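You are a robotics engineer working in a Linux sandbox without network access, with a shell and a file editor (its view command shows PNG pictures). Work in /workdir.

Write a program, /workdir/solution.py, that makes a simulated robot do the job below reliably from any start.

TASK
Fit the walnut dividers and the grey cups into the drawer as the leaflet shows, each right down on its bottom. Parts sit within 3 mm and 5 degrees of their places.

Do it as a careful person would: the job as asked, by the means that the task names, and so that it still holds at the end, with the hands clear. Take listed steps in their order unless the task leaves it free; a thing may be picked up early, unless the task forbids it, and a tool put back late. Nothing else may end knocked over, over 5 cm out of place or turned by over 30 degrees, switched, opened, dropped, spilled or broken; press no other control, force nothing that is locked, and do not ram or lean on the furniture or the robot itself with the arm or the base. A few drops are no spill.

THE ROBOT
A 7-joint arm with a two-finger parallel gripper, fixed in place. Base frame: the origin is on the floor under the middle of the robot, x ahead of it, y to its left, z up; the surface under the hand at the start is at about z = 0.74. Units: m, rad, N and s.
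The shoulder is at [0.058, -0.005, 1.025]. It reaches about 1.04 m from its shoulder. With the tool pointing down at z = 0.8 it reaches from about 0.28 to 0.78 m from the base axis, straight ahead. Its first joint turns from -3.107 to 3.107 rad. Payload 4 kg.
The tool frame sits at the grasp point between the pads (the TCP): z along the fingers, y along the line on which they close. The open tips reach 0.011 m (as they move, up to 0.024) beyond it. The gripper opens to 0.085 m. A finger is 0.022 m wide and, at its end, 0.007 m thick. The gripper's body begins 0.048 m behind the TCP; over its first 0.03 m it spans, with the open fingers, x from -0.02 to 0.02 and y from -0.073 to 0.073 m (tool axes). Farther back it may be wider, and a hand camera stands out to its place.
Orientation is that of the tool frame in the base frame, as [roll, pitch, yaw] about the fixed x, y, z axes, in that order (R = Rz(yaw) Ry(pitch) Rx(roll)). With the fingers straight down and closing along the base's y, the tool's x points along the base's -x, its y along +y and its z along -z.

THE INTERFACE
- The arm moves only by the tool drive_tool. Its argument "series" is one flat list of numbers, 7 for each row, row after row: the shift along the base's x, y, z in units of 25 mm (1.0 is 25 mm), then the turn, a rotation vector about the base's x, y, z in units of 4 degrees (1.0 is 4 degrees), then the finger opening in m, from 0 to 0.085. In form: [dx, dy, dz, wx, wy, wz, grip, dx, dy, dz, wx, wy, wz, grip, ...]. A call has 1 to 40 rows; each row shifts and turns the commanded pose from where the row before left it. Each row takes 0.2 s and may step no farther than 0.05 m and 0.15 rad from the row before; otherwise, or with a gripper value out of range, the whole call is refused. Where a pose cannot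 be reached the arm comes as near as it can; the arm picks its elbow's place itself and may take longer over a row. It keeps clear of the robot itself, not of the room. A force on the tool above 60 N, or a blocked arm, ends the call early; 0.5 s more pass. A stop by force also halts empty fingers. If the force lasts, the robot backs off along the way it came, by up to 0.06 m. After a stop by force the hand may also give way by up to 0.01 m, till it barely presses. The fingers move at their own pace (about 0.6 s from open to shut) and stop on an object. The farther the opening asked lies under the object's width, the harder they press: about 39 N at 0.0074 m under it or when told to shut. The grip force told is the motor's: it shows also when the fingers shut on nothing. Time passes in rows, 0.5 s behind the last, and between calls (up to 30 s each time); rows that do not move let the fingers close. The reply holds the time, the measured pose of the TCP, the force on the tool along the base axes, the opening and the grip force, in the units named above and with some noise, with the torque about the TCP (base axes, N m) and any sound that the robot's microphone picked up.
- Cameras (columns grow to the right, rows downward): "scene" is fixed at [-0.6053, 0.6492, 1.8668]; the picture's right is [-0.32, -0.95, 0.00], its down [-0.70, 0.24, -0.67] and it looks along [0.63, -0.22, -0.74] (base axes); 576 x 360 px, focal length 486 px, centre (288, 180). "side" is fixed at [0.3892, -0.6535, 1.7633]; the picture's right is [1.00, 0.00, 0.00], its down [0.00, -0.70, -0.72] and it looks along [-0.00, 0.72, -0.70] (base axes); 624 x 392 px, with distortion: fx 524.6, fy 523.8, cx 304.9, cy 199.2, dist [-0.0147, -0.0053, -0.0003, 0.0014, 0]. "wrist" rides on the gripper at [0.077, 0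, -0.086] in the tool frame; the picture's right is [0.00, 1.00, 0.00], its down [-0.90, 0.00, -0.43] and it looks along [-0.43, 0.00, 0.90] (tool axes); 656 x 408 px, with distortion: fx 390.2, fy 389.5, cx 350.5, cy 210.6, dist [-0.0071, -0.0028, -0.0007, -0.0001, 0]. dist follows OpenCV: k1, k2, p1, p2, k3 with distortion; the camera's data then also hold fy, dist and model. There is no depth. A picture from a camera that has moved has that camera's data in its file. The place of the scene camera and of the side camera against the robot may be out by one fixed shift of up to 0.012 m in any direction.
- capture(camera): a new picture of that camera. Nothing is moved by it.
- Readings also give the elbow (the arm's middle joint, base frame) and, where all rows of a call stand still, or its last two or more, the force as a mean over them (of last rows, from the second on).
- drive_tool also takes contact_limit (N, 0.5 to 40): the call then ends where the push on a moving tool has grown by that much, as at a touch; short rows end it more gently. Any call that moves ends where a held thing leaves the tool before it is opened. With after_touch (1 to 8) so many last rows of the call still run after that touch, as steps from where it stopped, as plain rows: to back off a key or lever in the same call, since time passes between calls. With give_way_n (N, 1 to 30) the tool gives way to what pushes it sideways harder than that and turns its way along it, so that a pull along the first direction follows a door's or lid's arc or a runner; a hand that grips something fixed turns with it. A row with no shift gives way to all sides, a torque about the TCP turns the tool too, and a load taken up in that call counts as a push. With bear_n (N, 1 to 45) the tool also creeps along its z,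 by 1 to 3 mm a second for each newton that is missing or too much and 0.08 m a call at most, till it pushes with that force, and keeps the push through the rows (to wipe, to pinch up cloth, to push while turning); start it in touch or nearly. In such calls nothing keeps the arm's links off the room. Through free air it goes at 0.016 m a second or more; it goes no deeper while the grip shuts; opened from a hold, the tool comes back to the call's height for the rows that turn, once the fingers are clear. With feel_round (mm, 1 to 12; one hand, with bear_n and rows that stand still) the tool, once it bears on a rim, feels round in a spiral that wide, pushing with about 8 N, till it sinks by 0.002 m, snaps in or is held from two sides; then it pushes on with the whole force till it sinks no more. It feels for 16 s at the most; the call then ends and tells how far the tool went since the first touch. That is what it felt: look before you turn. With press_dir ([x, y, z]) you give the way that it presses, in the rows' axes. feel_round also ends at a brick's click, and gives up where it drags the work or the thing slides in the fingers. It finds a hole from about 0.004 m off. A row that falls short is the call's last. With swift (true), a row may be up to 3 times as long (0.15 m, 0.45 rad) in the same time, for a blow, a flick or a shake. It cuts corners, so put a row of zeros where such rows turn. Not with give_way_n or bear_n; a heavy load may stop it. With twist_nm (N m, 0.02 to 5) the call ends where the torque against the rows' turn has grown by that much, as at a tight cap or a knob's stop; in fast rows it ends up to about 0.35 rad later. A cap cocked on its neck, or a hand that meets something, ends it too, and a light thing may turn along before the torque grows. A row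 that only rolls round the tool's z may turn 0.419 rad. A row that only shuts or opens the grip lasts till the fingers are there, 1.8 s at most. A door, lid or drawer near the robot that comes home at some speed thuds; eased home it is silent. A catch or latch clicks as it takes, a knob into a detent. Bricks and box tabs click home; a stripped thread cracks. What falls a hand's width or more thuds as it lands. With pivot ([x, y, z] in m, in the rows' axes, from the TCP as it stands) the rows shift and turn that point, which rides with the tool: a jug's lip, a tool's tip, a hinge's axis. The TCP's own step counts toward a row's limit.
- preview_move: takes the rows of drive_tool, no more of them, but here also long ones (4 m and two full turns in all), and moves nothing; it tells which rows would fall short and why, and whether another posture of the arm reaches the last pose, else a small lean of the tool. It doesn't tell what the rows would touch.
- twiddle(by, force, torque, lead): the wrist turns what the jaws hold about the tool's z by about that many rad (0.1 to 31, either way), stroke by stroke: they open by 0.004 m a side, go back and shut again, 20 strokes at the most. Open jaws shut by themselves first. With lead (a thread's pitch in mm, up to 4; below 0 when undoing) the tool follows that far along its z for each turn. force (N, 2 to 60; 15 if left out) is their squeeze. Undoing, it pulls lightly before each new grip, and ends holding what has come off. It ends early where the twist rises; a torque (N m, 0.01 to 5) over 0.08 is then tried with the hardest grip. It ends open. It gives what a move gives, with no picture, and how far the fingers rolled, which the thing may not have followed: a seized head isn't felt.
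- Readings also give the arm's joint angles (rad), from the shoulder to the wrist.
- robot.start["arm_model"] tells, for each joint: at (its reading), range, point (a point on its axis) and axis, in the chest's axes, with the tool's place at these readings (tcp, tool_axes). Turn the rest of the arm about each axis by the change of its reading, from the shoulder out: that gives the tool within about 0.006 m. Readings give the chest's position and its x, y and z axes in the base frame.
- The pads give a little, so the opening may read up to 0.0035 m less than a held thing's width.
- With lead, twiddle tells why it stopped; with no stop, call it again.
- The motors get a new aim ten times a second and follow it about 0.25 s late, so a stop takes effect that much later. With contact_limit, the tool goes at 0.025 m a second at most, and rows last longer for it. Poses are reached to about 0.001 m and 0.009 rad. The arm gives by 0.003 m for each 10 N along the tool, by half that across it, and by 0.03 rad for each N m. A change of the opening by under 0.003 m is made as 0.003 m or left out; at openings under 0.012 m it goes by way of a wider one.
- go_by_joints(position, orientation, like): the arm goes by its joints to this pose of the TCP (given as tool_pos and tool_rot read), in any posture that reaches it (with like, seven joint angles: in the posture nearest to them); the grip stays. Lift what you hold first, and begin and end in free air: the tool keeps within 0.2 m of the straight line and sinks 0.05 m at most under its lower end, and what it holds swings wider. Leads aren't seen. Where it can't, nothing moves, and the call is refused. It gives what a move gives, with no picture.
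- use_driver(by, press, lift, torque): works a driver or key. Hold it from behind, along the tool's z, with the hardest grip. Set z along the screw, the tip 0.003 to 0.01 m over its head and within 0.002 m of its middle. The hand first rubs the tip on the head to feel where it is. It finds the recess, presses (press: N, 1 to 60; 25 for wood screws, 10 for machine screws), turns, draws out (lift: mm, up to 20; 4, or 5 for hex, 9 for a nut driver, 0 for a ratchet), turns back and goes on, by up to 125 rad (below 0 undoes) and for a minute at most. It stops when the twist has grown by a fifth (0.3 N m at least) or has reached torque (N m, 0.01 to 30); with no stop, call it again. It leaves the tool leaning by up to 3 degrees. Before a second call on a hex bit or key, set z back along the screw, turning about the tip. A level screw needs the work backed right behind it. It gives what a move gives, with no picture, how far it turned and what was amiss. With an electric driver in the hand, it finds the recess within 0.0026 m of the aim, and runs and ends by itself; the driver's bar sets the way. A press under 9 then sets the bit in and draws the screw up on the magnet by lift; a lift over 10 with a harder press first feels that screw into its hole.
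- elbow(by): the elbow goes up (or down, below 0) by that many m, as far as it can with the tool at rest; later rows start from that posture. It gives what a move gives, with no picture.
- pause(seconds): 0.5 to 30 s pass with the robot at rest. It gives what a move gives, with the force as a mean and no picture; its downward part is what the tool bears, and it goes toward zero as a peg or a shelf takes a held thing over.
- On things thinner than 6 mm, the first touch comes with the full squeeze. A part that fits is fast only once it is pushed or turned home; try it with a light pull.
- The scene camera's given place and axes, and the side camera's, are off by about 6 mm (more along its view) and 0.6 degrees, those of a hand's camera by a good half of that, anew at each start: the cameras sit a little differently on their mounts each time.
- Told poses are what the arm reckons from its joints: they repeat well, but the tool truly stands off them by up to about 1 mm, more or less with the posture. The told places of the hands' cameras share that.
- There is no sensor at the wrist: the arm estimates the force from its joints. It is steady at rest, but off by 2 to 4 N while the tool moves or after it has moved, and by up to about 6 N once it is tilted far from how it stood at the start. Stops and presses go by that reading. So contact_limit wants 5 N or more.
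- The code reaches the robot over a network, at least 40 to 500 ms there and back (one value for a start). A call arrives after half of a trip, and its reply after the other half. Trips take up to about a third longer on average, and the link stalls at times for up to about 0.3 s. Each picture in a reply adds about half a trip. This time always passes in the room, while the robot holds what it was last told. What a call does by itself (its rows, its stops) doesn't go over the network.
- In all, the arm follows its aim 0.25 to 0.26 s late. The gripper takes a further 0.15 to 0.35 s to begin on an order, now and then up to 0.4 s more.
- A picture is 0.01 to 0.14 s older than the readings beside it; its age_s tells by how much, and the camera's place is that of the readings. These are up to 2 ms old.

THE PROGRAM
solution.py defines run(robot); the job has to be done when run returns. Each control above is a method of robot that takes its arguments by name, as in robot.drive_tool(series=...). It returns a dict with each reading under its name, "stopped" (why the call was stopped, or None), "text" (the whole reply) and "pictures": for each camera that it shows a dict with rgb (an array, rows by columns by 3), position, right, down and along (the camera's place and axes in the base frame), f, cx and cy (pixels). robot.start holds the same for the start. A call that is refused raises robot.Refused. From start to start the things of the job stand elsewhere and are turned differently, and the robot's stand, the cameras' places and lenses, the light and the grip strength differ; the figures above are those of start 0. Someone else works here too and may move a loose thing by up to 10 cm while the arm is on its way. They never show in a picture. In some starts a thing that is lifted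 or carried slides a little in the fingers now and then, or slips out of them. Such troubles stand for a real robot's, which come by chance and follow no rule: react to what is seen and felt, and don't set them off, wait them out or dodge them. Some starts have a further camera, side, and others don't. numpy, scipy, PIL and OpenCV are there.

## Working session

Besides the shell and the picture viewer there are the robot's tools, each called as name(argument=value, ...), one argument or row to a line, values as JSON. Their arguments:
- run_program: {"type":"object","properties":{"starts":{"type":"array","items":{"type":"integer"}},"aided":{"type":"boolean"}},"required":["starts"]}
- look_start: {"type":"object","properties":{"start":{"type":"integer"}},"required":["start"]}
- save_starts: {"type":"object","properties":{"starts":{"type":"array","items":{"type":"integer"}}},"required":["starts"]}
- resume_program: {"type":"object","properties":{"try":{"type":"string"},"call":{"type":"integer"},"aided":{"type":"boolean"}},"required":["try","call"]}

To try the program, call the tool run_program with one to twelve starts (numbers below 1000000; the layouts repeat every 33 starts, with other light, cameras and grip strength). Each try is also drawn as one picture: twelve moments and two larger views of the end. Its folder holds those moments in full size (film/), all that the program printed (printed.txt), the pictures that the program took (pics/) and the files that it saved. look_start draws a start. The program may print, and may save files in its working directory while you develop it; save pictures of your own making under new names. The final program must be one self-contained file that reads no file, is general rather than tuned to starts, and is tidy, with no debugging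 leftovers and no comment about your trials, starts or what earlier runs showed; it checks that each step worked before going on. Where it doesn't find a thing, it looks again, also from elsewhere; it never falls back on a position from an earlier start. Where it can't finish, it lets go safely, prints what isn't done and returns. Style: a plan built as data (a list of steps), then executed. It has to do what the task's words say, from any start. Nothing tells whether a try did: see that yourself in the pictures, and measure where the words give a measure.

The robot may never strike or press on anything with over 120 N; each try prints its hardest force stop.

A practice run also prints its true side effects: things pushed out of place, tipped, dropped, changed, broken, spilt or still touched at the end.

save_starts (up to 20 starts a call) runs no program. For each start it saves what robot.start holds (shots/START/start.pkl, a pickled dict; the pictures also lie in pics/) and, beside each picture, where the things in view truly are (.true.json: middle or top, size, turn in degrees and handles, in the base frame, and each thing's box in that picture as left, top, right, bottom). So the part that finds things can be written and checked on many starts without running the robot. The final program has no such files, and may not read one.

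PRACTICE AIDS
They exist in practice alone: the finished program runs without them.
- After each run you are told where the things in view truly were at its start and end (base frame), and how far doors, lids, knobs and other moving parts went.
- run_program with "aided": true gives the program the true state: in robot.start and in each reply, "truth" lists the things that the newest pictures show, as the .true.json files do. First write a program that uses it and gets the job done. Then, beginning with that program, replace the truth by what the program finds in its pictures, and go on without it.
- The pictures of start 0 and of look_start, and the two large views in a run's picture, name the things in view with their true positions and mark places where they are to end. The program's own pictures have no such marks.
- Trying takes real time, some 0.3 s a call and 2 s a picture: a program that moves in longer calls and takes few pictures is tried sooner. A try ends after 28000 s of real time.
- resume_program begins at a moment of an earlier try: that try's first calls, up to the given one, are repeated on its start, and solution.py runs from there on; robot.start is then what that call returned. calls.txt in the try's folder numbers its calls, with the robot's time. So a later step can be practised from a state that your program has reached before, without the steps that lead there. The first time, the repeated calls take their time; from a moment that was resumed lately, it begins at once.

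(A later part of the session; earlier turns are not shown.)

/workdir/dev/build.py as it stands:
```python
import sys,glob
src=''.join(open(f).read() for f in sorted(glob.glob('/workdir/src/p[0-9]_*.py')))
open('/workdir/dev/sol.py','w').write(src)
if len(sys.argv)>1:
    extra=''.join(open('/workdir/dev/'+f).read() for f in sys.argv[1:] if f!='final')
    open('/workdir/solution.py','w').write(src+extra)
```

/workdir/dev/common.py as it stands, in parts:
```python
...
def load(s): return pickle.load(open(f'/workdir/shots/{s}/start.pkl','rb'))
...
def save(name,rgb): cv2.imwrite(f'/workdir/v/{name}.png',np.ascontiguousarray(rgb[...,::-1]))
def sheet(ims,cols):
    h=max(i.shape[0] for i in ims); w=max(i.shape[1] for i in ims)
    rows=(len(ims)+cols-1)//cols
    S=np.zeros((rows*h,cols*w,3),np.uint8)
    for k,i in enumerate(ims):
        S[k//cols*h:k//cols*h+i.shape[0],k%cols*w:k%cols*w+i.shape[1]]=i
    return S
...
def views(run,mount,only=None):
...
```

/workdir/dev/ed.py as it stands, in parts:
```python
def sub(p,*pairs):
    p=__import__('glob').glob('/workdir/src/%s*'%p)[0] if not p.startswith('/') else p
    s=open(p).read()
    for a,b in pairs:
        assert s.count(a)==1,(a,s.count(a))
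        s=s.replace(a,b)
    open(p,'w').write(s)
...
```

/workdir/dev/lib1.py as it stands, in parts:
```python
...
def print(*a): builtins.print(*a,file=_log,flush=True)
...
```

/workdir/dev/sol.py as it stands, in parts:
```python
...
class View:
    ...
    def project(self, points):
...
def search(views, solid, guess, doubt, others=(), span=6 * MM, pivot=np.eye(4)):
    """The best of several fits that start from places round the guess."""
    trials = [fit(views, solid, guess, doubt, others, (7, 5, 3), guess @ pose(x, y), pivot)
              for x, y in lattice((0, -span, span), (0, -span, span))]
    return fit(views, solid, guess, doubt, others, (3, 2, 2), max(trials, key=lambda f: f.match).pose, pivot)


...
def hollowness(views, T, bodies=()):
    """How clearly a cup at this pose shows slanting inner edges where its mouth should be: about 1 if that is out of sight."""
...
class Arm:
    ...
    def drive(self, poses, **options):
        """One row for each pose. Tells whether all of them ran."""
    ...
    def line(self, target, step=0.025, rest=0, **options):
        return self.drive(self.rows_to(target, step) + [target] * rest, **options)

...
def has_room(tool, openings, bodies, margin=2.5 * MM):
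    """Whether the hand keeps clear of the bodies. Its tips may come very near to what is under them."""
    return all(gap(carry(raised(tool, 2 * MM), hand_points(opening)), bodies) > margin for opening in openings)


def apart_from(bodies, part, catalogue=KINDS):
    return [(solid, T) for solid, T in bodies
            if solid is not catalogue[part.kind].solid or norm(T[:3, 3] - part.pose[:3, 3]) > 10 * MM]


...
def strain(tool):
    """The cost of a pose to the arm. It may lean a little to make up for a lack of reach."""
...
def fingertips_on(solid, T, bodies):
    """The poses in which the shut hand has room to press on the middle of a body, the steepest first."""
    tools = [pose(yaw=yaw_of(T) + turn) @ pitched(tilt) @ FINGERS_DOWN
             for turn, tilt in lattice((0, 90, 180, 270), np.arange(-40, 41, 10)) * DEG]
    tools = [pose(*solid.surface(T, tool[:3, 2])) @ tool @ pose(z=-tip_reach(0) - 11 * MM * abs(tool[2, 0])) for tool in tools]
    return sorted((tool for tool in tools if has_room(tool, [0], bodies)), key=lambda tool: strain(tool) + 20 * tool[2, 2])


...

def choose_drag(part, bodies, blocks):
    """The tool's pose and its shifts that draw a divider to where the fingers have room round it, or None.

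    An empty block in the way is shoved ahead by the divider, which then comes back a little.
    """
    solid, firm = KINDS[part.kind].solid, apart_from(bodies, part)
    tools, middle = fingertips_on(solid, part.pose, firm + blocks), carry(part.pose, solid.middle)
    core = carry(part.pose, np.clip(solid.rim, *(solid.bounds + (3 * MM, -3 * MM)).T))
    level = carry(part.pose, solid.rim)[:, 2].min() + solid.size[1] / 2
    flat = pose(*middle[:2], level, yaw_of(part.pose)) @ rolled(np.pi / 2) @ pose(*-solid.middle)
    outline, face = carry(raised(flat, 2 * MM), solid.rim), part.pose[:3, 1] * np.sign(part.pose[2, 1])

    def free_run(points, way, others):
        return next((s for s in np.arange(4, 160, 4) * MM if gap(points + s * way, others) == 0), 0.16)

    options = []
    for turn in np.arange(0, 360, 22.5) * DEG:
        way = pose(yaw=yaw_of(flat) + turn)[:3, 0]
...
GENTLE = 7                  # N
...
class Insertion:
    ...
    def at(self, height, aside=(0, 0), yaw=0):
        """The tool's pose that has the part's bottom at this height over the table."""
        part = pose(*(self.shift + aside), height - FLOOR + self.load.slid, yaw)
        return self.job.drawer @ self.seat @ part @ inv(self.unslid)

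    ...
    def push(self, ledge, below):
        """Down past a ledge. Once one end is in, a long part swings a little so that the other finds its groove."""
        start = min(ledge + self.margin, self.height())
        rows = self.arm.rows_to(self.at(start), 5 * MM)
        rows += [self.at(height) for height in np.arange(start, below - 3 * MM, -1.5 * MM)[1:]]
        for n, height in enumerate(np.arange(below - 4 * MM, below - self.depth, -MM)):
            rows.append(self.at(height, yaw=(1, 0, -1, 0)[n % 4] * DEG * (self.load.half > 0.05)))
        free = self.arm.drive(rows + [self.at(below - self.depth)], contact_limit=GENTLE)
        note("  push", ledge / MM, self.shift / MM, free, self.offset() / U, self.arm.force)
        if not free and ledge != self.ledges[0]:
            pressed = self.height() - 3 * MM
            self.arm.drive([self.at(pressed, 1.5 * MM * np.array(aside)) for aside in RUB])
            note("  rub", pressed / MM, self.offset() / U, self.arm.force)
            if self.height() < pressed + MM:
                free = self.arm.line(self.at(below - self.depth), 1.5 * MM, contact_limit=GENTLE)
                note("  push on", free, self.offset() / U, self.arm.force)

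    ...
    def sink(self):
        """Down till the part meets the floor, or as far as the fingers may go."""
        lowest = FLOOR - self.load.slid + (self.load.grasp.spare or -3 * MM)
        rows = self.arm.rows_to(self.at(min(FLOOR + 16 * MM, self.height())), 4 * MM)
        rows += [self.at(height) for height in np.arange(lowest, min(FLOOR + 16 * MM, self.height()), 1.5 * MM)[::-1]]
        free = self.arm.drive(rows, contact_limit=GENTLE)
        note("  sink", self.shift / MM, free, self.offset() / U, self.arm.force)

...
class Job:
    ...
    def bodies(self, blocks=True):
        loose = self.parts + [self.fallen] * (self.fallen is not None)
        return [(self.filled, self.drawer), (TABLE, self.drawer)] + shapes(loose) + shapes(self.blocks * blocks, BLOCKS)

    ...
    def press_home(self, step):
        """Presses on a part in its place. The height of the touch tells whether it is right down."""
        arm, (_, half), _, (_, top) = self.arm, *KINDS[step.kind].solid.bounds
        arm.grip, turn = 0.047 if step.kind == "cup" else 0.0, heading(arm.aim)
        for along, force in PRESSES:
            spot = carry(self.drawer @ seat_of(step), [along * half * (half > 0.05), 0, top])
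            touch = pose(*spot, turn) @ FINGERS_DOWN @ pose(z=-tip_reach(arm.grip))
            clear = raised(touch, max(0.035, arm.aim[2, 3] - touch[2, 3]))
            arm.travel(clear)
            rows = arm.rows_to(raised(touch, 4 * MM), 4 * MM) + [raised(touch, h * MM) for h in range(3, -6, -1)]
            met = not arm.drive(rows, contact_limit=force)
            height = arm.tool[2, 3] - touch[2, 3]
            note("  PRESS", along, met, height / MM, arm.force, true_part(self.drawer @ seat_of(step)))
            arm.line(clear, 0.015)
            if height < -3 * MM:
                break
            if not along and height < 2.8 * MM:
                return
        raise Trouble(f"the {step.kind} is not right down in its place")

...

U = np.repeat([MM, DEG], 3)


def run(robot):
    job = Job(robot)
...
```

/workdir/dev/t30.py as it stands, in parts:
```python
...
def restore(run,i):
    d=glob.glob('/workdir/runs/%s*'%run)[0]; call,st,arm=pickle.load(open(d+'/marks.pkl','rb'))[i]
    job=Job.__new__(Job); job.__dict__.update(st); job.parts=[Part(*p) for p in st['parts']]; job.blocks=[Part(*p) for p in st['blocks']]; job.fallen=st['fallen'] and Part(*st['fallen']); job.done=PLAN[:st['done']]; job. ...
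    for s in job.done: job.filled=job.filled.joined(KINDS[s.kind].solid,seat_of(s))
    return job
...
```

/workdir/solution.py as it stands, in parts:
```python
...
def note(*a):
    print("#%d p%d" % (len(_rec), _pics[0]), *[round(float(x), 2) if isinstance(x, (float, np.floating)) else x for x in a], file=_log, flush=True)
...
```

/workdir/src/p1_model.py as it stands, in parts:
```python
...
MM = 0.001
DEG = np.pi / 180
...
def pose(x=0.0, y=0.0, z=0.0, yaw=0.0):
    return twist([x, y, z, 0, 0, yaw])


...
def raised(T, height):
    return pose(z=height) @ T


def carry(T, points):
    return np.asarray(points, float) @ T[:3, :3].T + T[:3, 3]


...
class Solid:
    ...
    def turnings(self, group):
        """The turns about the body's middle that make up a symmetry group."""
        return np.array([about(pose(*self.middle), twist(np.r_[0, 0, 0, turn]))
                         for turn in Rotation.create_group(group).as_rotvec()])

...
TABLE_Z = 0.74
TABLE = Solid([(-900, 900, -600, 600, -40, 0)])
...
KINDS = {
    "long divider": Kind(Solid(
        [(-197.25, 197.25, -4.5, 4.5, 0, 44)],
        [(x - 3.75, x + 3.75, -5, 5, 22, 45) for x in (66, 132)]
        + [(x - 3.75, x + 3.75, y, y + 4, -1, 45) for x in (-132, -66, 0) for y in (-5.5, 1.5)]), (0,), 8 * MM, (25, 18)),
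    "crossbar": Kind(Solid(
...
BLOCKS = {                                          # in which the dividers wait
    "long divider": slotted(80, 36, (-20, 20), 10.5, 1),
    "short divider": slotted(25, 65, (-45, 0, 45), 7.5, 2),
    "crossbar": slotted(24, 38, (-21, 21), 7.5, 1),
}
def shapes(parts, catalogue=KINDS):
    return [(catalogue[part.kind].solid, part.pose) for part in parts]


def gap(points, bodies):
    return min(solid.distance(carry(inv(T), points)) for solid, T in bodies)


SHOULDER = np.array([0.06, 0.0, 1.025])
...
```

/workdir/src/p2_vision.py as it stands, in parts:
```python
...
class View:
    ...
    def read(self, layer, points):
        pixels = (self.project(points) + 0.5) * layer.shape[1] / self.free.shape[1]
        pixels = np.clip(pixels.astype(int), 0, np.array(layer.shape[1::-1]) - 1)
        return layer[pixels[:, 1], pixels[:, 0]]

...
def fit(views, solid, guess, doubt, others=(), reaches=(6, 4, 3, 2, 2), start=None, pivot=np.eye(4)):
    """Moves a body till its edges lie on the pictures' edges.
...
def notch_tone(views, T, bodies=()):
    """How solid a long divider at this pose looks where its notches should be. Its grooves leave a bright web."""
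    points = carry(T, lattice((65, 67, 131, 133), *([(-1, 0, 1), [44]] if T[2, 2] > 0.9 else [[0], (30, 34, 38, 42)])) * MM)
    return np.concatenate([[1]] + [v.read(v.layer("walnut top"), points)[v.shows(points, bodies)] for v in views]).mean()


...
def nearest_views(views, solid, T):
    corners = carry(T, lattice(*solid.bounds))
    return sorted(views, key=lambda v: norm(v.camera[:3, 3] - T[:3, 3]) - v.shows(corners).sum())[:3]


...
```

```bash
cd /workdir/dev; cat ed.py cl.sh t33.py t43.py t31.py t42.py common.py; python3 -c "import pyflakes; print('pyflakes')"; python3 --version
```

```text
def sub(p,*pairs):
    p=__import__('glob').glob('/workdir/src/%s*'%p)[0] if not p.startswith('/') else p
    s=open(p).read()
    for a,b in pairs:
        assert s.count(a)==1,(a,s.count(a))
        s=s.replace(a,b)
    open(p,'w').write(s)
def between(p,a,b,new):
    p=__import__('glob').glob('/workdir/src/%s*'%p)[0]
    s=open(p).read(); assert s.count(a)==1,(a,s.count(a)); i=s.index(a); j=s.index(b,i) if b else len(s)
    open(p,'w').write(s[:i]+new+s[j:])
#!/bin/bash
sed 's/np.float64//g; s/array//g; s/  */ /g; s/\[ /[/g; s/ \]/]/g; s/\(\.[0-9][0-9]\)[0-9]*/\1/g; s/ divider//' | cut -c1-${1:-170}
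from t30 import *
for a in sys.argv[1:]:
    run,i=a.split(':'); job=restore(run,int(i)); 
    if not job.fallen: print(a,'no fallen'); continue
    step=PLAN[len(job.done)]
    print(a,job.fallen.kind,carry(inv(job.drawer)@job.fallen.pose,KINDS[step.kind].solid.middle)/MM,len(job.blocks))
    t=time.time(); g=job.grasp_for_righting(step,job.fallen)
    if not g and step.kind!='cup':
        drag=choose_drag(job.fallen,job.bodies(False),shapes(job.blocks,BLOCKS))
        print('    drag',drag and (carry(inv(job.drawer),drag[0][:3,3])/MM,drag[0][2,2],(np.array(drag[1])@job.drawer[:3,:3])[1:,:2].ravel()/MM))
    print('    %.1f s'%(time.time()-t))
from t30 import *
for a in sys.argv[1:]:
    run,i=a.split(':'); job=restore(run,int(i)); D=job.drawer; part=job.fallen; solid=KINDS[part.kind].solid
    firm=apart_from(job.bodies(False),part); blocks=shapes(job.blocks,BLOCKS)
    print(a,[(p.kind[:2],(untwist(inv(D)@p.pose)/U)[[0,1,5]].round().tolist()) for p in job.parts+job.blocks if p.kind in('crossbar','long divider')])
    core=carry(part.pose,np.clip(solid.rim,*(solid.bounds+(3*MM,-3*MM)).T))
    print('  tools',len(fingertips_on(solid,part.pose,firm+blocks)),'lowest',(core[:,2].min()-D[2,3])/MM,'face',(part.pose[:3,1]@D[:3,:3]))
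    print('  ',[((pose(yaw=yaw_of(part.pose)+t)[:3,0]@D[:3,:3])[:2].round(1).tolist(),next((round(s/MM) for s in np.arange(4,160,4)*MM if gap(core+s*pose(yaw=yaw_of(part.pose)+t)[:3,0],firm)==0),160)) for t in np.arange(0,360,45)*DEG])
from common import *
import sol
from sol import *
import os
for d in sorted(glob.glob('/workdir/runs/02[2-7]*')+glob.glob('/workdir/runs/032*'))[::2]:
    if not os.path.exists(d+'/marks.pkl') or not os.path.exists(d+'/rec.pkl'): continue
    try: m=pickle.load(open(d+'/marks.pkl','rb'))[0]; cups=[p[1] for p in m[1]['parts'] if p[0]=='cup']; mount=m[2]['mount']
    except Exception as e: continue
    pk=[int(l.split()[1][1:]) for l in open(d+'/log.txt') if ' PICK cup' in l][:1]
    vs=[v for v in views(d,mount,set(range(7,12))|set(pk)) if v is not None and v.tool is not None]
    S=KINDS['cup'].solid; op=[];out=[]
    for v in vs:
        L=v.layer('dark')
        g=v.image[...,1]; logs=np.log(v.image+6); grey=(abs(logs[...,0]-logs[...,1])<.12)&(abs(logs[...,1]-logs[...,2])<.1)&(g>90); ref=np.percentile(g[grey],30)
        for T in cups:
            for k,f in enumerate([np.eye(4),rolled(np.pi/2),rolled(-np.pi/2),pitched(np.pi/2),pitched(-np.pi/2)]):
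                F=T@about(pose(*S.middle),f); P=carry(F,lattice((-14,0,14),(-14,0,14),[58])*MM); e=v.camera[:3,3]-P[4]
                if e@F[:3,2]/norm(e)>0.15 and v.shows(P,[(S,c) for c in cups if c is not T]).all(): (out if k else op).append(v.read(g,P).mean()/ref)
    if op and out: print(d[-11:],'open %.2f %.2f %.2f'%tuple(np.percentile(op,[0,50,100])),' outer %.2f %.2f %.2f'%tuple(np.percentile(out,[0,50,100])))
from t30 import *
import sol
def survey_views(run,i):
    d=glob.glob('/workdir/runs/%s*'%run)[0]; marks=pickle.load(open(d+'/marks.pkl','rb')); call=marks[i][0]
    L=[l for l in open(d+'/log.txt') if ' survey ' in l and int(l.split()[0][1:])<=call][-1]; p=int(L.split()[1][1:])
    return views(d,marks[i][2]['mount'],set(range(p-8,p+1)))[p-9:p]
if __name__=='__main__':
  for a in sys.argv[1:]:
    run,i=a.split(':'); job=restore(run,int(i)); vs=survey_views(run,int(i)); D=job.drawer
    tr={}
    for v in vs:
        for t in v.truth or []:
            if 'long slotted' in t['name']: tr=t
    print(a,'true',carry(inv(D),tr['centre'])/MM,'held',[(carry(inv(D),b.pose[:3,3])/MM).round() for b in job.blocks if b.kind=='long divider'])
    chart,outside=surroundings(vs,D); tops=chart.agreed('pale',22*MM,shapes(job.parts),1)*outside
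    solid=BLOCKS['long divider'].solid; x,y=80,36
    for s,T in chart.peaks([(tops,[(1,[(-x,x,-y,y)]),(-1,frame_boxes(x+2,y+2,8))])],np.arange(0,180,4)*DEG,0.2,0.06)[:4]:
        f=fit(nearest_views(vs,solid,T),solid,T,(5,5,.3,.1,.1,4),[(DRAWER,D)]+shapes(job.parts),(7,5,4,3,2,2))
        print('   %.2f'%s,carry(inv(D),T[:3,3])/MM,'%.2f'%f.match,carry(inv(D),f.pose[:3,3])/MM)
import pickle, json, glob, numpy as np, cv2
def load(s): return pickle.load(open(f'/workdir/shots/{s}/start.pkl','rb'))
def truth(s):
    out=[]
    for f in sorted(glob.glob(f'/workdir/shots/{s}/pics/*.true.json')):
        for t in json.load(open(f))['things']:
            if not any(t['name']==o['name'] and t['centre']==o['centre'] for o in out): out.append(t)
    return out
def save(name,rgb): cv2.imwrite(f'/workdir/v/{name}.png',np.ascontiguousarray(rgb[...,::-1]))
def sheet(ims,cols):
    h=max(i.shape[0] for i in ims); w=max(i.shape[1] for i in ims)
    rows=(len(ims)+cols-1)//cols
    S=np.zeros((rows*h,cols*w,3),np.uint8)
    for k,i in enumerate(ims):
        S[k//cols*h:k//cols*h+i.shape[0],k%cols*w:k%cols*w+i.shape[1]]=i
    return S
np.set_printoptions(precision=2,suppress=True,linewidth=200)
def draw(view,items,k=1.5,mask=False):
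    import sol
    im=np.clip(view.image,0,255).astype(np.uint8)
    if mask: im[view.free==0,1]=im[view.free==0,1]//2+100
    im=cv2.resize(im,None,fx=k,fy=k,interpolation=cv2.INTER_CUBIC)
    for i,(so,T) in enumerate(items):
        for u in sol.outline(view,so,T,items[:i]+items[i+1:])[1]: cv2.circle(im,tuple(np.round(((u+.5)*k-.5)*16).astype(int)),10,(0,0,255),-1,cv2.LINE_AA,4)
    return im
def record(run):
    d=glob.glob('/workdir/runs/%03d_*'%run)[0] if isinstance(run,int) else run
    st,rec=pickle.load(open(d+'/rec.pkl','rb'))
    return st,rec
def views(run,mount,only=None):
    import sol
    from scipy.spatial.transform import Rotation
    st,rec=record(run); last=st; out=[]
    for i,(n,k,rep) in enumerate(rec):
        if 'tool_pos' in rep: last=rep
        if rep.get('pictures'):
            if only is not None and len(out)+1 not in only: out.append(None); continue
            c,p=list(rep['pictures'].items())[0]; p={**p,'rgb':cv2.imdecode(p['rgb'],1)}
            T=sol.pose(*last['tool_pos']); T[:3,:3]=Rotation.from_euler('xyz',last['tool_rot']).as_matrix()
            v=sol.View(p,T,mount,last['opening']) if c=='wrist' else sol.View(p); v.rgb=p['rgb']; v.call=i+1; v.truth=rep.get('truth'); out.append(v)
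    return out
def setup(d):
    """calibrated mount and drawer pose of a recorded run, from its log"""
    import sol,re
    from scipy.spatial.transform import Rotation
    st,rec=record(d); T=sol.pose(*st['tool_pos']); T[:3,:3]=Rotation.from_euler('xyz',st['tool_rot']).as_matrix()
    l=[l for l in open(d+'/log.txt') if ' calib ' in l][0]; a,b=[np.array(x.split(),float) for x in re.findall(r'\[([-\d. ]+)\]',l)[-2:]]
    return np.linalg.inv(T)@sol.camera_pose(st['pictures']['wrist'])@sol.twist(a*sol.U),sol.twist(b*1e-3)
def marks_in(d,word): return [int(l.split()[1][1:]) for l in open(d+'/log.txt') if l.split()[2:3]==[word]]
Python 3.13.15Traceback (most recent call last):
  File "<string>", line 1, in <module>
    import pyflakes; print('pyflakes')
    ^^^^^^^^^^^^^^^
ModuleNotFoundError: No module named 'pyflakes'
```

```bash
cd /workdir; ls runs | tr '\n' ' '; du -sh runs; df -h /workdir | tail -1; cat dev/rs.sh dev/sm.sh dev/lg.sh dev/ds.py dev/resume.py
```

```text
002_start1 004_start4 005_start4 006_start4 007_start4 008_start15 008_start16 008_start19 008_start2 008_start20 008_start7 009_start16 010_start16 011_start16 012_start4 013_start4 014_start4 015_start4 016_start4 017_start4 018_start4 019_start4 020_start4 021_start0 021_start19 021_start2 021_start5 022_start2 023_start2 024_start1 024_start10 024_start11 024_start12 024_start13 024_start14 024_start2 024_start3 024_start6 024_start7 024_start8 024_start9 026_start1 026_start10 026_start11 026_start13 026_start17 026_start18 026_start19 026_start21 026_start22 026_start23 026_start30 026_start32 027_start1 027_start16 027_start21 027_start23 028_start12 028_start16 028_start23 028_start26 028_start3 028_start7 029_start33 029_start37 030_start37 031_start37 032_start34 032_start35 032_start38 032_start39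 032_start41 032_start42 033_start34 033_start36 033_start38 033_start39 033_start41 033_start42 4.4G	runs
/dev/vda        252G  6.2G   75G   8% /
#!/bin/bash
for d in /workdir/runs/$1*; do echo "== $(basename $d)"; grep -e DROPPED -e RESULT -e TROUBLE -e CRASH -e 'put down' -e '!!' -e LOCATED -e RIGHT -e DRAG -e TIDY ${3:+-e $3} $d/log.txt | grep -v 'as much as was asked \[\]' | sed 's/np.float64//g; s/array//g; s/  */ /g; s/\[ /[/g; s/ \]/]/g; s/\(\.[0-9][0-9]\)[0-9]*/\1/g; s/ divider//' | cut -c1-${2:-150}; done
#!/bin/bash
# one-paragraph summary of each run folder
for d in /workdir/runs/$1*; do echo "== $(basename $d) pushes $(grep -c ' push [0-9]' $d/log.txt) failed $(grep -c FAILED $d/log.txt) rubs $(grep -c ' rub' $d/log.txt) last $(grep MARK $d/log.txt | tail -1 | cut -d' ' -f3-4) surveys $(grep ' survey' $d/log.txt | cut -d' ' -f4 | tr '\n' ' ')"; grep -e TROUBLE -e CRASH -e 'put down' -e '!!' $d/log.txt | grep -v 'as much as was asked \[\]' | sed 's/  */ /g' | cut -c1-${2:-130} | head -${3:-12}; done
#!/bin/bash
# compact log of a run
cat /workdir/runs/$1*/log.txt | grep -v -e ' up ' -e ' down ' -e ' open ' -e 'as much as was' -e '^  ' | sed 's/  */ /g; s/\[ /[/g; s/ \]/]/g; s/Step(panel=., kind=//' | cut -c1-${2:-170}
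# one line for each loss in the runs
import sys,glob,re
for d in sorted(glob.glob('/workdir/runs/%s*'%sys.argv[1])):
    print('==',d.split('/')[-1]); line=None; m=-1; last=None
    for l in open(d+'/log.txt'):
        l=re.sub(r'np.float64|array|[()\[\],]',' ',l); w=l.split(); t=w[2:]
        if not t: continue
        add=None
        if t[0]=='MARK': m+=1
        elif t[0]=='DROPPED' or 'left the tool' in l and t[0]=='!!':
            if line: print('  ',line)
            line=''; add='%s m%d %s'%(w[0],m,'drop '+t[1] if t[0]=='DROPPED' else 'SLIP')
        elif t[0]=='fallen': last=[round(float(x)) for x in t[-6:-3]]
        elif t[0]=='LOCATED':
            i=[k for k,x in enumerate(t) if x.startswith('d=')]
            e=max(abs(float(x)) for x in t[i[0]+1:i[0]+4]) if i else -1
            add='L%s(%s e%.0f %s)'%(t[t.index('TRUE')-1] if i else t[-1],','.join(map(str,last)),e,t[i[0]+5] if i else '')
        elif t[0]=='RIGHT': add='none' if t[2]=='None' else 'w%.0f:%.0f/%.0f%s'%(float(t[3]),*[__import__('math').degrees(__import__('math').acos(min(1,-float(x)))) for x in (t[6],t[9])],'F' if float(t[12])>80 else '')
        elif t[0]=='DRAG': add='nodrag' if t[1] in('None','False') else 'drag(%s)'%','.join(x.split('.')[0] for x in t[4:])
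        elif t[:2]==['put','down']: add='p%s=%.0f'%(t[2],float(t[3]))
        elif t[0]=='TROUBLE' and 'practice' not in l and 'left the tool' not in l: add='[%s %s]'%(w[0],' '.join(t[1:])[:60])
        elif t[0] in('GAVE','CRASH','TIDY'): add=' '.join(t)[:200]
        elif t[0]=='!!' and 'as was asked' not in l and 'heard' not in l: add='!!'+' '.join(t[2:])[:50]
        if add: line=(line or '')+' '+add
    if line: print('  ',line[:int(sys.argv[2]) if len(sys.argv)>2 else 600])
# usage: resume.py RUN INDEX extra.py... -> solution.py that restores the job at that mark and calls go(job)
import sys,glob,pickle,base64
d=glob.glob('/workdir/runs/%s*'%sys.argv[1])[0]; marks=pickle.load(open(d+'/marks.pkl','rb')); m=marks[int(sys.argv[2])]
src=''.join(open(f).read() for f in sorted(glob.glob('/workdir/src/p[0-9]_*.py')))+open('/workdir/dev/rec.py').read()
src+='''

def go(job):
    for step in PLAN[len(job.done):]:
        mark(job); job.fit_part(step)
    job.tidy(); job.withdraw()
'''+''.join(open('/workdir/dev/'+f).read() for f in sys.argv[3:])+'''

def _run(robot):
    import base64
    call, st, arm = _pk.loads(base64.b64decode(%r)); _base[:] = call, 0
    job = Job.__new__(Job); job.robot = robot; job.__dict__.update(st); job.parts = [Part(*p) for p in st["parts"]]
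    job.blocks = [Part(*p) for p in st["blocks"]]; job.fallen = st["fallen"] and Part(*st["fallen"]); job.done = PLAN[:st["done"]]
    job.first_blocks = [Part(*p) for p in st.get("first_blocks", st["blocks"])]
    job.arm = Arm.__new__(Arm); job.arm.__dict__.update(arm); job.arm.robot = robot
    job.filled = DRAWER; job.load = job.doubted = None; job.tried = []
    for step in job.done: job.filled = job.filled.joined(KINDS[step.kind].solid, seat_of(step))
    go(job)
'''%(base64.b64encode(pickle.dumps(m)))
open('/workdir/solution.py','w').write(src); print('try',d.split('/')[-1],'call',m[0])
```

```bash
cd /workdir/dev; cat > strip.py <<'EOF'
# builds the clean file: strip.py [out]
import ast,glob,sys,re
src=''.join(open(f).read() for f in sorted(glob.glob('/workdir/src/p[0-9]_*.py')))
lines=src.split('\n'); drop=set()
for n in ast.walk(ast.parse(src)):
    if isinstance(n,ast.Expr) and isinstance(n.value,ast.Call) and getattr(n.value.func,'id','') in('note','mark'):
        drop|=set(range(n.lineno-1,n.end_lineno))
src='\n'.join(l for i,l in enumerate(lines) if i not in drop)
src=src.replace('U = np.repeat([MM, DEG], 3)\n\n\n','')
for a,b in [('met = not arm.drive(','arm.drive('),('free = self.arm.drive(rows, contact_limit=GENTLE)','self.arm.drive(rows, contact_limit=GENTLE)'),('free = self.arm.line(self.at(below - self.depth), 1.5','self.arm.line(self.at(below - self.depth), 1.5')]:
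    src=src.replace(a,b)
tree=ast.parse(src)
# unused locals, unused globals, unknown names
import builtins,symtable
for f in ast.walk(tree):
    if isinstance(f,ast.FunctionDef):
        st={n.id for n in ast.walk(f) if isinstance(n,ast.Name) and isinstance(n.ctx,ast.Store)}|{a.arg for a in f.args.args}
        ld={n.id for n in ast.walk(f) if isinstance(n,ast.Name) and isinstance(n.ctx,ast.Load)}
        if st-ld-{'_','self'}: print('unused in',f.name,st-ld-{'_','self'})
words=re.findall(r'\w+',src)
from collections import Counter
c=Counter(words); top=symtable.symtable(src,'x','exec')
names={s.get_name() for s in top.get_symbols() if s.is_assigned() or s.is_imported()}
print('used once:',[n for n in names|{f.name for f in ast.walk(tree) if isinstance(f,ast.FunctionDef)} if c[n]<2])
def walk(t):
    for s in t.get_symbols():
        if s.is_global() and s.get_name() not in names and not hasattr(builtins,s.get_name()): print('UNKNOWN',s.get_name())
    for k in t.get_children(): walk(k)
walk(top)
print('lines',src.count('\n'),'longest',max(map(len,src.split('\n'))),'over 125:',sum(len(l)>125 for l in src.split('\n')))
open(sys.argv[1] if len(sys.argv)>1 else '/workdir/dev/clean.py','w').write(src)
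EOF
python3 strip.py; cat t30.py; python3 build.py
```

```text
used once: []
lines 1637 longest 135 over 125: 9
from common import *
import sol,sys,time
from sol import *
sol.note=lambda *a: print('   ',*a)
def restore(run,i):
    d=glob.glob('/workdir/runs/%s*'%run)[0]; call,st,arm=pickle.load(open(d+'/marks.pkl','rb'))[i]
    job=Job.__new__(Job); job.__dict__.update(st); job.parts=[Part(*p) for p in st['parts']]; job.blocks=[Part(*p) for p in st['blocks']]; job.fallen=st['fallen'] and Part(*st['fallen']); job.done=PLAN[:st['done']]; job.filled=DRAWER; job.tried=[]
    for s in job.done: job.filled=job.filled.joined(KINDS[s.kind].solid,seat_of(s))
    return job
if __name__=='__main__':
  for run in ('029_start33','029_start37'):
    job=restore(run,-1)
    for k in range(2):
        t=time.time(); drag=choose_drag(job.fallen,job.bodies(False),shapes(job.blocks,BLOCKS))
        print(run,drag and (carry(inv(job.drawer),drag[0][:3,3])/MM,(np.array(drag[1])@job.drawer[:3,:3])[1:,:2].ravel()/MM),time.time()-t)
        job.parts=[p for p in job.parts if p.kind!='long divider']
```

```bash
cd /workdir/dev; python3 - <<'EOF'
from ed import *
sub('p4' if 0 else 'p3',("""    core = carry(part.pose, np.clip(solid.rim, *(solid.bounds + (3 * MM, -3 * MM)).T))
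""","""    core = carry(raised(part.pose, 3 * MM), np.clip(solid.rim, *(solid.bounds + (3 * MM, -3 * MM)).T))
""")) if 'def choose_drag' in open('/workdir/src/p3_arm.py').read() else sub('p4',("""    core = carry(part.pose, np.clip(solid.rim, *(solid.bounds + (3 * MM, -3 * MM)).T))
""","""    core = carry(raised(part.pose, 3 * MM), np.clip(solid.rim, *(solid.bounds + (3 * MM, -3 * MM)).T))
"""))
EOF
python3 build.py; python3 t33.py 032_start35:6 033_start38:6 033_start36:8 033_start42:2 033_start42:3 033_start41:2 033_start41:3 033_start39:2 032_start42:3 | ./cl.sh; python3 t43.py 033_start36:8 | ./cl.sh 300
```

```text
032_start35:6 crossbar [-230.31 25.83 3.52] 4
 RIGHT 8 None
 drag None
 71.8 s
033_start38:6 crossbar [-225.64 81.63 10.84] 4
 RIGHT 8 None
 drag None
 73.0 s
033_start36:8 crossbar [-213.87 24.17 20.05] 4
 RIGHT 8 None
 drag None
 40.3 s
033_start42:2 long [-18.49 131.27 11.8] 4
 RIGHT 2 None
 drag (([-18.46, 136.52, 41.8]), (-0.98), ([0.07, 53.]))
 24.1 s
033_start42:3 long [-0.52 180.01 4.72] 4
 RIGHT 2 None
 drag (([-0.52, 180.01, 33.22]), (-1.0), ([44.92, -2.67]))
 20.8 s
033_start41:2 long [12.08 131.85 20.49] 4
 RIGHT 2 None
 drag (([12.08, 131.81, 53.11]), (-1.0), ([-68.65, 64.21, -49.66, 46.45]))
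 29.6 s
033_start41:3 long [11.7 129.17 21.97] 5
 RIGHT 4 None
 drag (([11.7 , 129.17, 51.04]), (-1.0), ([-1.51, 69.98, -0.95, 43.99]))
 14.3 s
033_start39:2 long [101.32 139.78 30.37] 4
 RIGHT 2 None
 drag (([101.33, 139.76, 59.77]), (-1.0), ([-2.59, 61.95, -1.5 , 35.97]))
 28.3 s
032_start42:3 long [-17.29 131.9 4.51] 3
 RIGHT 2 None
 drag (([-17.29, 137.19, 34.52]), (-0.98), ([20.23, 48.99]))
 27.7 s
033_start36:8 [('lo', [-30.0, 224.0, 11.0]), ('cr', [-274.0, 0.0, 84.0])]
 tools 1 lowest 2.37 face [0.9 0.01 -0.44]
 [([0.0, -1.0], 4), ([0.7, -0.7], 4), ([1.0, 0.0], 4), ([0.7, 0.7], 4), ([-0.0, 1.0], 4), ([-0.7, 0.7], 116), ([-1.0, -0.0], 116), ([-0.7, -0.7], 160)]
```

```bash
cd /workdir/dev; sed -i 's/core=carry(part.pose,/core=carry(raised(part.pose,.003),/' t43.py; python3 t43.py 032_start35:6 033_start38:6 | ./cl.sh 400; cat > t44.py <<'EOF'
# top view of a marked state
from t30 import *
ims=[]
for a in sys.argv[1:]:
    run,i=a.split(':'); job=restore(run,int(i)); D=job.drawer
    im=np.full((420,640,3),255,np.uint8)
    px=lambda P:np.c_[(P[:,0]+0.62)*500+10,(0.5-P[:,1])*500].astype(int)
    for so,T in job.bodies():
        if so is TABLE: continue
        col=(255,0,0) if job.fallen and T is job.fallen.pose else (0,0,0)
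        for e in so.edges:
            p=px(carry(inv(D)@T,e)); cv2.line(im,tuple(map(int,p[0])),tuple(map(int,p[1])),col,1)
    p=px(carry(inv(D),[SHOULDER]))[0]; print(a,'shoulder',carry(inv(D),SHOULDER))
    ims.append(im[60:360])
save('top',sheet(ims,2))
EOF
python3 t44.py 032_start35:6 033_start38:6 033_start36:8
```

```text
032_start35:6 [('lo', [-47.0, 221.0, 170.0]), ('cr', [-297.0, 6.0, 107.0])]
 tools 7 lowest 2.83 face [0.04 0.03 -1.]
 [([-0.0, 1.0], 160), ([-0.7, 0.7], 160), ([-1.0, -0.0], 120), ([-0.7, -0.7], 160), ([0.0, -1.0], 160), ([0.7, -0.7], 8), ([1.0, 0.0], 4), ([0.7, 0.7], 8)]
033_start38:6 [('lo', [85.0, 193.0, 176.0]), ('cr', [-287.0, 57.0, 82.0])]
 tools 6 lowest 2.88 face [-0.38 -0.04 -0.92]
 [([-0.0, 1.0], 160), ([-0.7, 0.7], 148), ([-1.0, -0.0], 116), ([-0.7, -0.7], 104), ([0.0, -1.0], 160), ([0.7, -0.7], 4), ([1.0, 0.0], 4), ([0.7, 0.7], 4)]
032_start35:6 shoulder [-0.15 -0.41  0.28]
033_start38:6 shoulder [ 0.01 -0.42  0.28]
033_start36:8 shoulder [ 0.15 -0.47  0.28]
```

View /workdir/v/top.png

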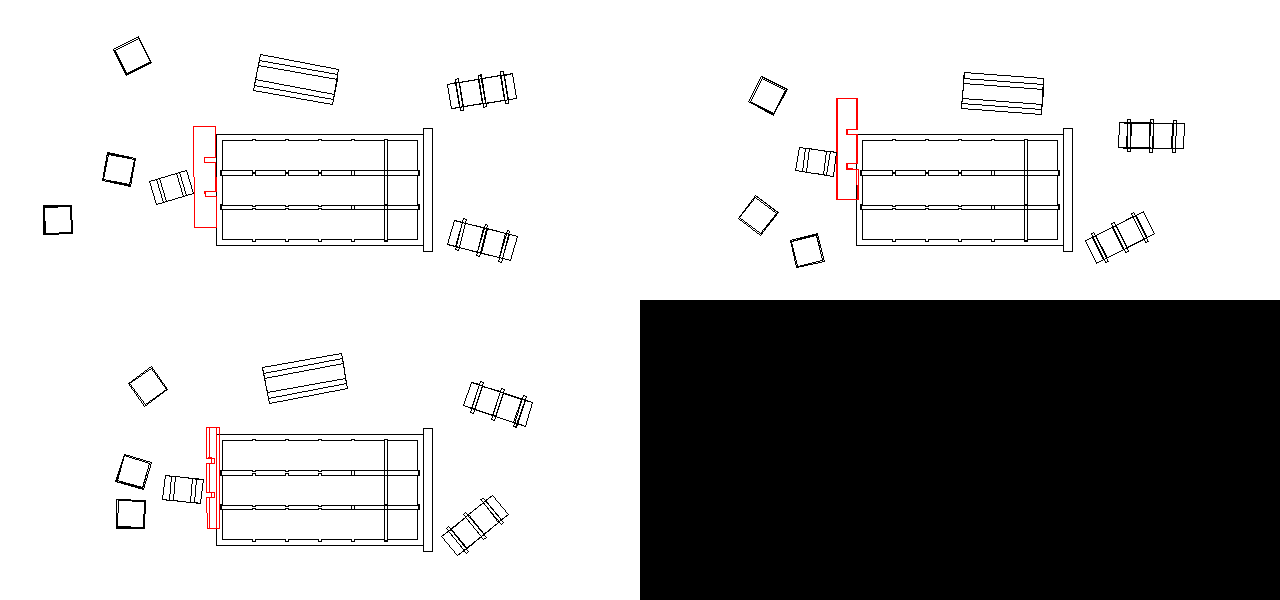

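```bash
cd /workdir/dev; grep -n "def choose_drag" ../src/*.py; python3 - <<'EOF'
from ed import *
sub('p3',("""    level = carry(part.pose, solid.rim)[:, 2].min() + solid.size[1] / 2
""","""    core = np.array([point for point in core if gap(point[None], firm) > MM]).reshape(-1, 3)
    level = max(TABLE_Z, carry(part.pose, solid.rim)[:, 2].min()) + solid.size[1] / 2
""")) if 'def choose_drag' in open('/workdir/src/p3_arm.py').read() else sub('p4',("""    level = carry(part.pose, solid.rim)[:, 2].min() + solid.size[1] / 2
""","""    core = np.array([middle] + [point for point in core if gap(point[None], firm) > MM])
    level = max(TABLE_Z, carry(part.pose, solid.rim)[:, 2].min()) + solid.size[1] / 2
"""))
EOF
python3 build.py; python3 t33.py 032_start35:6 033_start38:6 033_start36:8 | ./cl.sh
```

```text
../src/p4_job.py:176:def choose_drag(part, bodies, blocks):
032_start35:6 crossbar [-230.31 25.83 3.52] 4
 RIGHT 8 None
 drag (([-230.31, 25.83, 30.53]), (-1.0), ([-0.99, 76.99]))
 17.9 s
033_start38:6 crossbar [-225.64 81.63 10.84] 4
 RIGHT 8 None
 drag (([-230.76, 81.6 , 39.87]), (-0.98), ([-0.13, 21.]))
 10.5 s
033_start36:8 crossbar [-213.87 24.17 20.05] 4
 RIGHT 8 None
 drag None
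 47.8 s
```

```bash
cd /workdir/dev; cat > t45.py <<'EOF'
from t30 import *
job=restore('033_start36',8); D=job.drawer; part=job.fallen; solid=KINDS[part.kind].solid
firm=apart_from(job.bodies(False),part); blocks=shapes(job.blocks,BLOCKS)
tools=fingertips_on(solid,part.pose,firm+blocks)
for t in tools: print((inv(D)@t)[:3].round(3), strain(t), [ (strain(pose(*D[:3,1]*s)@t), has_room(pose(*D[:3,1]*s)@t,[0],firm)) for s in (0.05,0.1,0.15)])
print((inv(D)@part.pose).round(3))
EOF
python3 t45.py; python3 ds.py 033_start36 900
```

```text
[[ 0.77  0.    0.64 -0.24]
 [ 0.   -1.    0.    0.02]
 [ 0.64  0.   -0.77  0.05]] inf [(inf, True), (inf, True), (inf, True)]
[[ 0.    0.9   0.44 -0.22]
 [-1.    0.01 -0.    0.02]
 [-0.01 -0.44  0.9   0.  ]
 [ 0.    0.    0.    1.  ]]
== 033_start36
    #46 m0 drop long L0.84(-28,131,15 e1 52/55) none drag(115,47) L0.78(-28,133,7 e3 90/90) none drag(123,52,99,41) L0.86(74,179,4 e1 90/90) w44:0/0F p0=-1 L0.92(211,41,96 e1 90/91) w9:70/0 p0=3
    #289 m6 drop crossbar L0.74(-214,25,20 e2 17/25) none nodrag [#331 no crossbar can be taken] L0.73(-214,24,21 e2 17/24) none nodrag [#369 no crossbar can be taken] L0.7(-213,24,20 e3 17/25) none nodrag [#409 no crossbar can be taken] L0.95(-215,25,21 e1 17/18) none nodrag [#449 no crossbar can be taken] L0.74(-213,25,21 e2 17/25) none nodrag [#491 no crossbar can be taken] L0.78(-214,25,21 e2 17/24) none nodrag [#531 no crossbar can be taken] L0.85(-216,25,22 e0 17/18) none nodrag [#571 no crossbar can be taken] L0.73(-214,25,21 e2 17/24) none nodrag [#613 no crossbar can be taken] L0.93(-216,25,22 e0 17/18) none nodrag [#655 no crossbar can be taken] GAVE UP crossbar
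    #665 m16 drop short
    #792 m22 drop short L0.94(243,191,3 e0 90/90) w44:0/0F p0=-1 L0.88(211,41,95 e0 90/89) w64:45/46 p0=0
    #937 m26 drop cup L0.27(244,-109,37 e150 0/79) L0.32(243,-111,37 e149 0/75) L0.32(242,-112,36 e150 0/78) [#991 the fallen cup cannot be made out] L0.79(-357,255,26 e2 90/90) w57:45/46 p0=-1 L0.76(391,24,27 e2 90/90) w57:30/59 p0=0
```

```bash
cd /workdir/dev; cat > t46.py <<'EOF'
from common import *
import sol,os
from sol import *
sol.note=lambda *a:None
S=KINDS['cup'].solid; res=[]
for d in sorted(glob.glob('/workdir/runs/02[4-8]*')+glob.glob('/workdir/runs/03[23]*')):
    if not os.path.exists(d+'/marks.pkl') or not os.path.exists(d+'/rec.pkl'): continue
    try: M=pickle.load(open(d+'/marks.pkl','rb'))
    except Exception as e: continue
    pk=[(int(l.split()[0][1:]),int(l.split()[1][1:])) for l in open(d+'/log.txt') if ' PICK cup' in l][:3]
    if not pk or M[0][0]>100: continue
    vs=views(d,M[-1][2]['mount'],set(p for c,p in pk)); out=[]
    for c,p in pk:
        m=[m for m in M if m[0]<=c][-1]; v=vs[p-1]; cups=[q[1] for q in m[1]['parts'] if q[0]=='cup']
        if not cups: continue
        T=min(cups,key=lambda T:norm(v.project(carry(T,[(0,0,.058)]))[0]-(350,150)))
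        f=search([v],S,T,(5,5,.3,.1,.1,4),[(S,q) for q in cups if q is not T],4*MM)
        out.append('%.2f/%.1f'%(f.match,hollowness([v],f.pose))); res.append(hollowness([v],f.pose))
    print(d[-11:].strip('/'),*out,end=' | ')
print(); print(np.percentile(res,[0,1,5,25,50,100]))
EOF
time python3 t46.py
```

```text
026_start11 0.70/5.3 0.75/3.4 0.62/3.8 | 026_start13 0.78/2.6 0.74/3.6 0.77/4.0 | 026_start17 0.70/5.7 0.72/3.5 0.63/6.0 | 026_start18 0.61/3.7 0.66/5.2 0.66/4.8 | 026_start19 0.64/5.3 0.62/5.7 0.63/4.1 | 026_start22 0.63/4.3 0.67/3.3 0.60/3.0 | 026_start30 0.68/3.7 0.71/3.6 0.72/4.3 | 026_start32 0.64/4.3 0.59/4.1 0.55/4.7 | 027_start1 0.69/2.7 0.76/3.4 0.63/3.0 | 027_start23 0.74/3.9 0.22/0.6 0.70/3.6 | 028_start12 0.68/3.1 | 028_start16 0.63/6.6 | 028_start23 0.68/4.7 | 028_start26 0.68/5.9 | 028_start3 0.69/3.8 | 028_start7 0.77/5.9 | 032_start34 0.69/3.8 0.73/3.6 0.64/3.3 | 032_start35 0.73/6.5 0.71/3.2 0.69/5.9 | 032_start39 0.64/3.4 0.73/3.6 0.75/3.0 | 032_start41 0.72/3.7 0.66/6.2 0.63/5.6 | 033_start34 0.70/3.4 0.72/3.7 0.67/3.6 | 033_start36 0.72/4.7 0.71/4.6 0.59/3.8 | 033_start38 0.70/6.4 0.70/3.8 0.38/0.3 | 033_start39 0.70/3.5 0.70/4.2 0.69/3.6 | 
[0.34 0.5  2.69 3.45 3.76 6.55]
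real	0m12.578s
user	0m10.473s
sys	0m1.493s
```

```bash
cd /workdir/dev; cat > t47.py <<'EOF'
from t42 import *
import os
sol.note=lambda *a:None
S=KINDS['long divider'].solid; res=[]
for d in sorted(glob.glob('/workdir/runs/02[4-8]*')+glob.glob('/workdir/runs/03[23]*')):
    if not os.path.exists(d+'/marks.pkl') or not os.path.exists(d+'/rec.pkl'): continue
    try: M=pickle.load(open(d+'/marks.pkl','rb'))
    except Exception as e: continue
    if M[0][0]>100 or M[0][1]['done']: continue
    run=d.split('/')[-1]
    L=[l for l in open(d+'/log.txt') if ' survey ' in l]
    if not L: continue
    p=int(L[0].split()[1][1:]); vs=views(d,M[0][2]['mount'],set(range(p-8,p+1)))[p-9:p]; out=[]
    for k,T in M[0][1]['parts']:
        if k!='long divider': continue
        near=nearest_views(vs,S,T); a,b=[notch_tone(near,W) for W in T@S.turnings('C2')]
        out.append('%.2f<%.2f'%(a,b)); res.append(b-a)
    print(run,*out,end=' | ')
print(); print(np.percentile(res,[0,1,5,25,50,100]), S.turnings('C1').shape, S.turnings('C2').round(3))
EOF
time python3 t47.py
```

```text
Traceback (most recent call last):
  File "/workdir/dev/t47.py", line 9, in <module>
    if M[0][0]>100 or M[0][1]['done']: continue
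                      ~~~~~~~^^^^^^^^
KeyError: 'done'

real	0m0.532s
user	0m0.656s
sys	0m0.062s
```

```bash
cd /workdir/dev; sed -i "s/M\[0\]\[1\]\['done'\]/M[0][1].get('done')/" t47.py; time python3 t47.py; grep -n "PICK cup" -A1 ../runs/027_start23/log.txt | ./cl.sh 200 | head; grep -n "PICK cup" -A1 ../runs/033_start38/log.txt | ./cl.sh 200 | head
```

```text
024_start11 0.62<0.96 0.64<0.88 | 024_start12 0.61<0.89 0.62<0.90 | 024_start13 0.59<0.95 0.61<0.91 | 024_start14 0.64<0.95 0.64<0.97 | 024_start2 0.59<0.96 0.60<0.96 | 024_start3 0.60<0.96 0.62<0.96 | 024_start6 0.58<0.94 0.61<0.94 | 024_start7 0.58<0.95 0.60<0.94 | 024_start8 0.63<0.97 0.64<0.98 | 024_start9 0.55<0.86 0.56<0.87 | 026_start11 0.61<0.95 0.62<0.88 | 026_start13 0.61<0.93 0.59<0.95 | 026_start17 0.64<0.97 0.61<0.96 | 026_start18 0.61<0.92 0.59<0.94 | 026_start19 0.61<0.93 0.58<0.93 | 026_start21 0.65<0.93 0.64<0.97 | 026_start22 0.65<0.78 0.61<0.79 | 026_start30 0.65<0.95 0.64<0.85 | 026_start32 0.61<0.93 0.63<0.96 | 027_start1 0.62<0.81 0.62<0.71 | 027_start23 0.61<0.94 0.60<0.97 | 028_start12 0.62<0.88 0.62<0.87 | 028_start16 0.61<0.96 0.61<0.98 | 028_start23 0.60<0.91 0.59<0.96 | 028_start26 0.59<0.94 0.60<0.95 | 028_start3 0.59<0.94 0.65<0.97 | 028_start7 0.61<0.95 0.60<0.94 | 032_start34 0.59<0.93 0.60<0.93 | 032_start35 0.58<0.95 0.61<0.96 | 032_start38 0.61<0.95 0.62<0.95 | 032_start39 0.62<0.90 0.60<0.84 | 032_start41 0.62<0.96 0.60<0.91 | 032_start42 0.61<0.92 0.61<0.93 | 033_start34 0.60<0.94 0.60<0.98 | 033_start36 0.61<0.95 0.55<0.93 | 033_start38 0.61<0.98 0.60<0.97 | 033_start39 0.64<0.93 0.58<0.86 | 033_start41 0.59<0.95 0.63<0.97 | 033_start42 0.61<0.91 0.62<0.94 | 
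[0.09 0.12 0.21 0.31 0.33 0.38] (1, 4, 4) [[[ 1.  0.  0.  0.]
  [ 0.  1.  0.  0.]
  [ 0.  0.  1.  0.]
  [ 0.  0.  0.  1.]]

 [[-1. -0.  0.  0.]
  [ 0. -1.  0.  0.]
  [ 0.  0.  1.  0.]
  [ 0.  0.  0.  1.]]]
197:#302 p67 PICK cup tilt 0.16 roll 15.59 seen 0.74 398 [-0.74 0.76 -0.62 0.03 0.01 -0.01] TRUE squar d=[-0.1 -0.9 8.] tilt 0 z [0. 58.]
198-#306 p67 shut 56.7 [-0.33 0.48 -0.09 0. 0.02 -0.03] [-2.1 0.2 2.6] 18.7
--
203:#332 p78 PICK cup tilt 0.3 roll 15.32 seen 0.71 398 [-0.4 1.03 -0.76 0.02 -0.02 -0.2] TRUE squar d=[-0.3 -0.9 8.] tilt 0 z [0. 58.]
204-#336 p78 shut 56.7 [-0.19 0.3 0.17 -0.01 0.07 -0.03] [-1.3 0.1 2.8] 18.6
--
218:#353 p82 PICK cup tilt 4.24 roll 5.05 seen 0.69 410 [0.85 0.89 -0.64 0.1 -0.02 -0.36] TRUE squar d=[-0.1 -1.4 8.3] tilt 0 z [0. 58.]
219-#357 p82 shut 56.7 [-0.07 -0.1 -0.28 0.13 0.17 -0.06] [-1.6 -0.2 2.1] 19.1
--
233:#374 p86 PICK cup tilt 21.69 roll -25.46 seen 0.58 426 [0.23 -3.16 -0.95 0.05 0.06 0.03] TRUE squar d=[-0.1 1.1 8.] tilt 0 z [0. 58.]
455:#1116 p394 PICK cup tilt 0.25 roll -33.94 seen 0.69 368 [-1.41 1.5 -0.6 -0.08 -0.1 1.13] TRUE squar d=[1. -0. 8.4] tilt 0/0 z [0. 58.]
456-#1120 p394 shut 57.3 [-0.15 -0. -0.48 -0.01 0.01 0.36] [-1.3 -0.6 0.9] 21.5
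--
475:#1169 p411 PICK cup tilt 0.08 roll 5.22 seen 0.68 369 [0.03 0.41 -0.38 -0. 0.08 -0.69] TRUE squar d=[1.4 -0.5 8.9] tilt 0/0 z [0. 58.]
476-#1173 p411 shut 56.7 [0.5 0.09 -0.23 0.17 -0.13 0.18] [-1. 0. -0.6] 20.8
--
490:#1192 p415 PICK cup tilt 0.0 roll 0.0 seen 0.35 399 [-0.22 -2.69 0.14 -0.02 0.02 1.27] TRUE squar d=[0.3 1.4 5.9] tilt 90/0 z [0. 57.]
491-#1192 p415 TROUBLE the cup does not stand as it seemed to
--
711:#1708 p542 PICK cup tilt 0.0 roll 0.0 seen 0.55 368 [0.87 -2.61 -1.17 -0.07 -0.05 0.26] TRUE squar d=[-0.8 0.4 8.2] tilt 0/0 z [0. 58.]
real	0m11.502s
user	0m9.073s
sys	0m1.253s
```

```bash
cd /workdir/dev; cat > t48.py <<'EOF'
from t42 import *
import os
sol.note=lambda *a:None
S=KINDS['long divider'].solid; res=[]
for d in sorted(glob.glob('/workdir/runs/02[4-8]*')+glob.glob('/workdir/runs/03[23]*')):
    if not os.path.exists(d+'/marks.pkl') or not os.path.exists(d+'/rec.pkl'): continue
    try: M=pickle.load(open(d+'/marks.pkl','rb'))
    except Exception as e: continue
    if M[0][0]>100 or M[0][1].get('done'): continue
    run=d.split('/')[-1]
    L=[l for l in open(d+'/log.txt') if ' PICK long' in l]
    if not L: continue
    p=int(L[0].split()[1][1:]); vs=views(d,M[0][2]['mount'],{p-1,p})[p-2:p]; out=[]
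    longs=[T for k,T in M[0][1]['parts'] if k=='long divider']
    for T in longs:
        f=search(vs,S,T,(5,5,.3,.1,.1,4),[(S,q) for q in longs if q is not T],4*MM); g=fit(vs,S,f.pose@S.turnings('C2')[1],(5,5,.3,.1,.1,4),[(S,q) for q in longs if q is not T])
        a,b=[notch_tone(vs,W) for W in f.pose@S.turnings('C2')]
        out.append('%.2f<%.2f m%.2f>%.2f'%(a,b,f.match,g.match)); res.append((b-a,f.match-g.match))
    if run in('027_start1','026_start22','024_start9','033_start39'): print(run,*out)
print(); print(np.percentile(res,[0,1,5,25,50,100],axis=0).T)
EOF
time python3 t48.py
```

```text
026_start22 0.79<0.76 m0.94>0.90 0.76<0.58 m0.86>0.79
027_start1 0.36<0.58 m0.91>0.86 0.41<0.51 m0.89>0.86
033_start39 0.72<0.83 m0.91>0.89 0.67<0.84 m0.84>0.80

[[-0.17 -0.12 -0.04  0.17  0.27  0.54]
 [-0.04 -0.03 -0.03  0.01  0.02  0.07]]
real	0m20.049s
user	0m19.376s
sys	0m0.662s
```

```bash
cd /workdir/dev; python3 strip.py /workdir/solution.py; grep -c "note(" /workdir/solution.py
```

```text
used once: []
lines 1638 longest 135 over 125: 9
0
```

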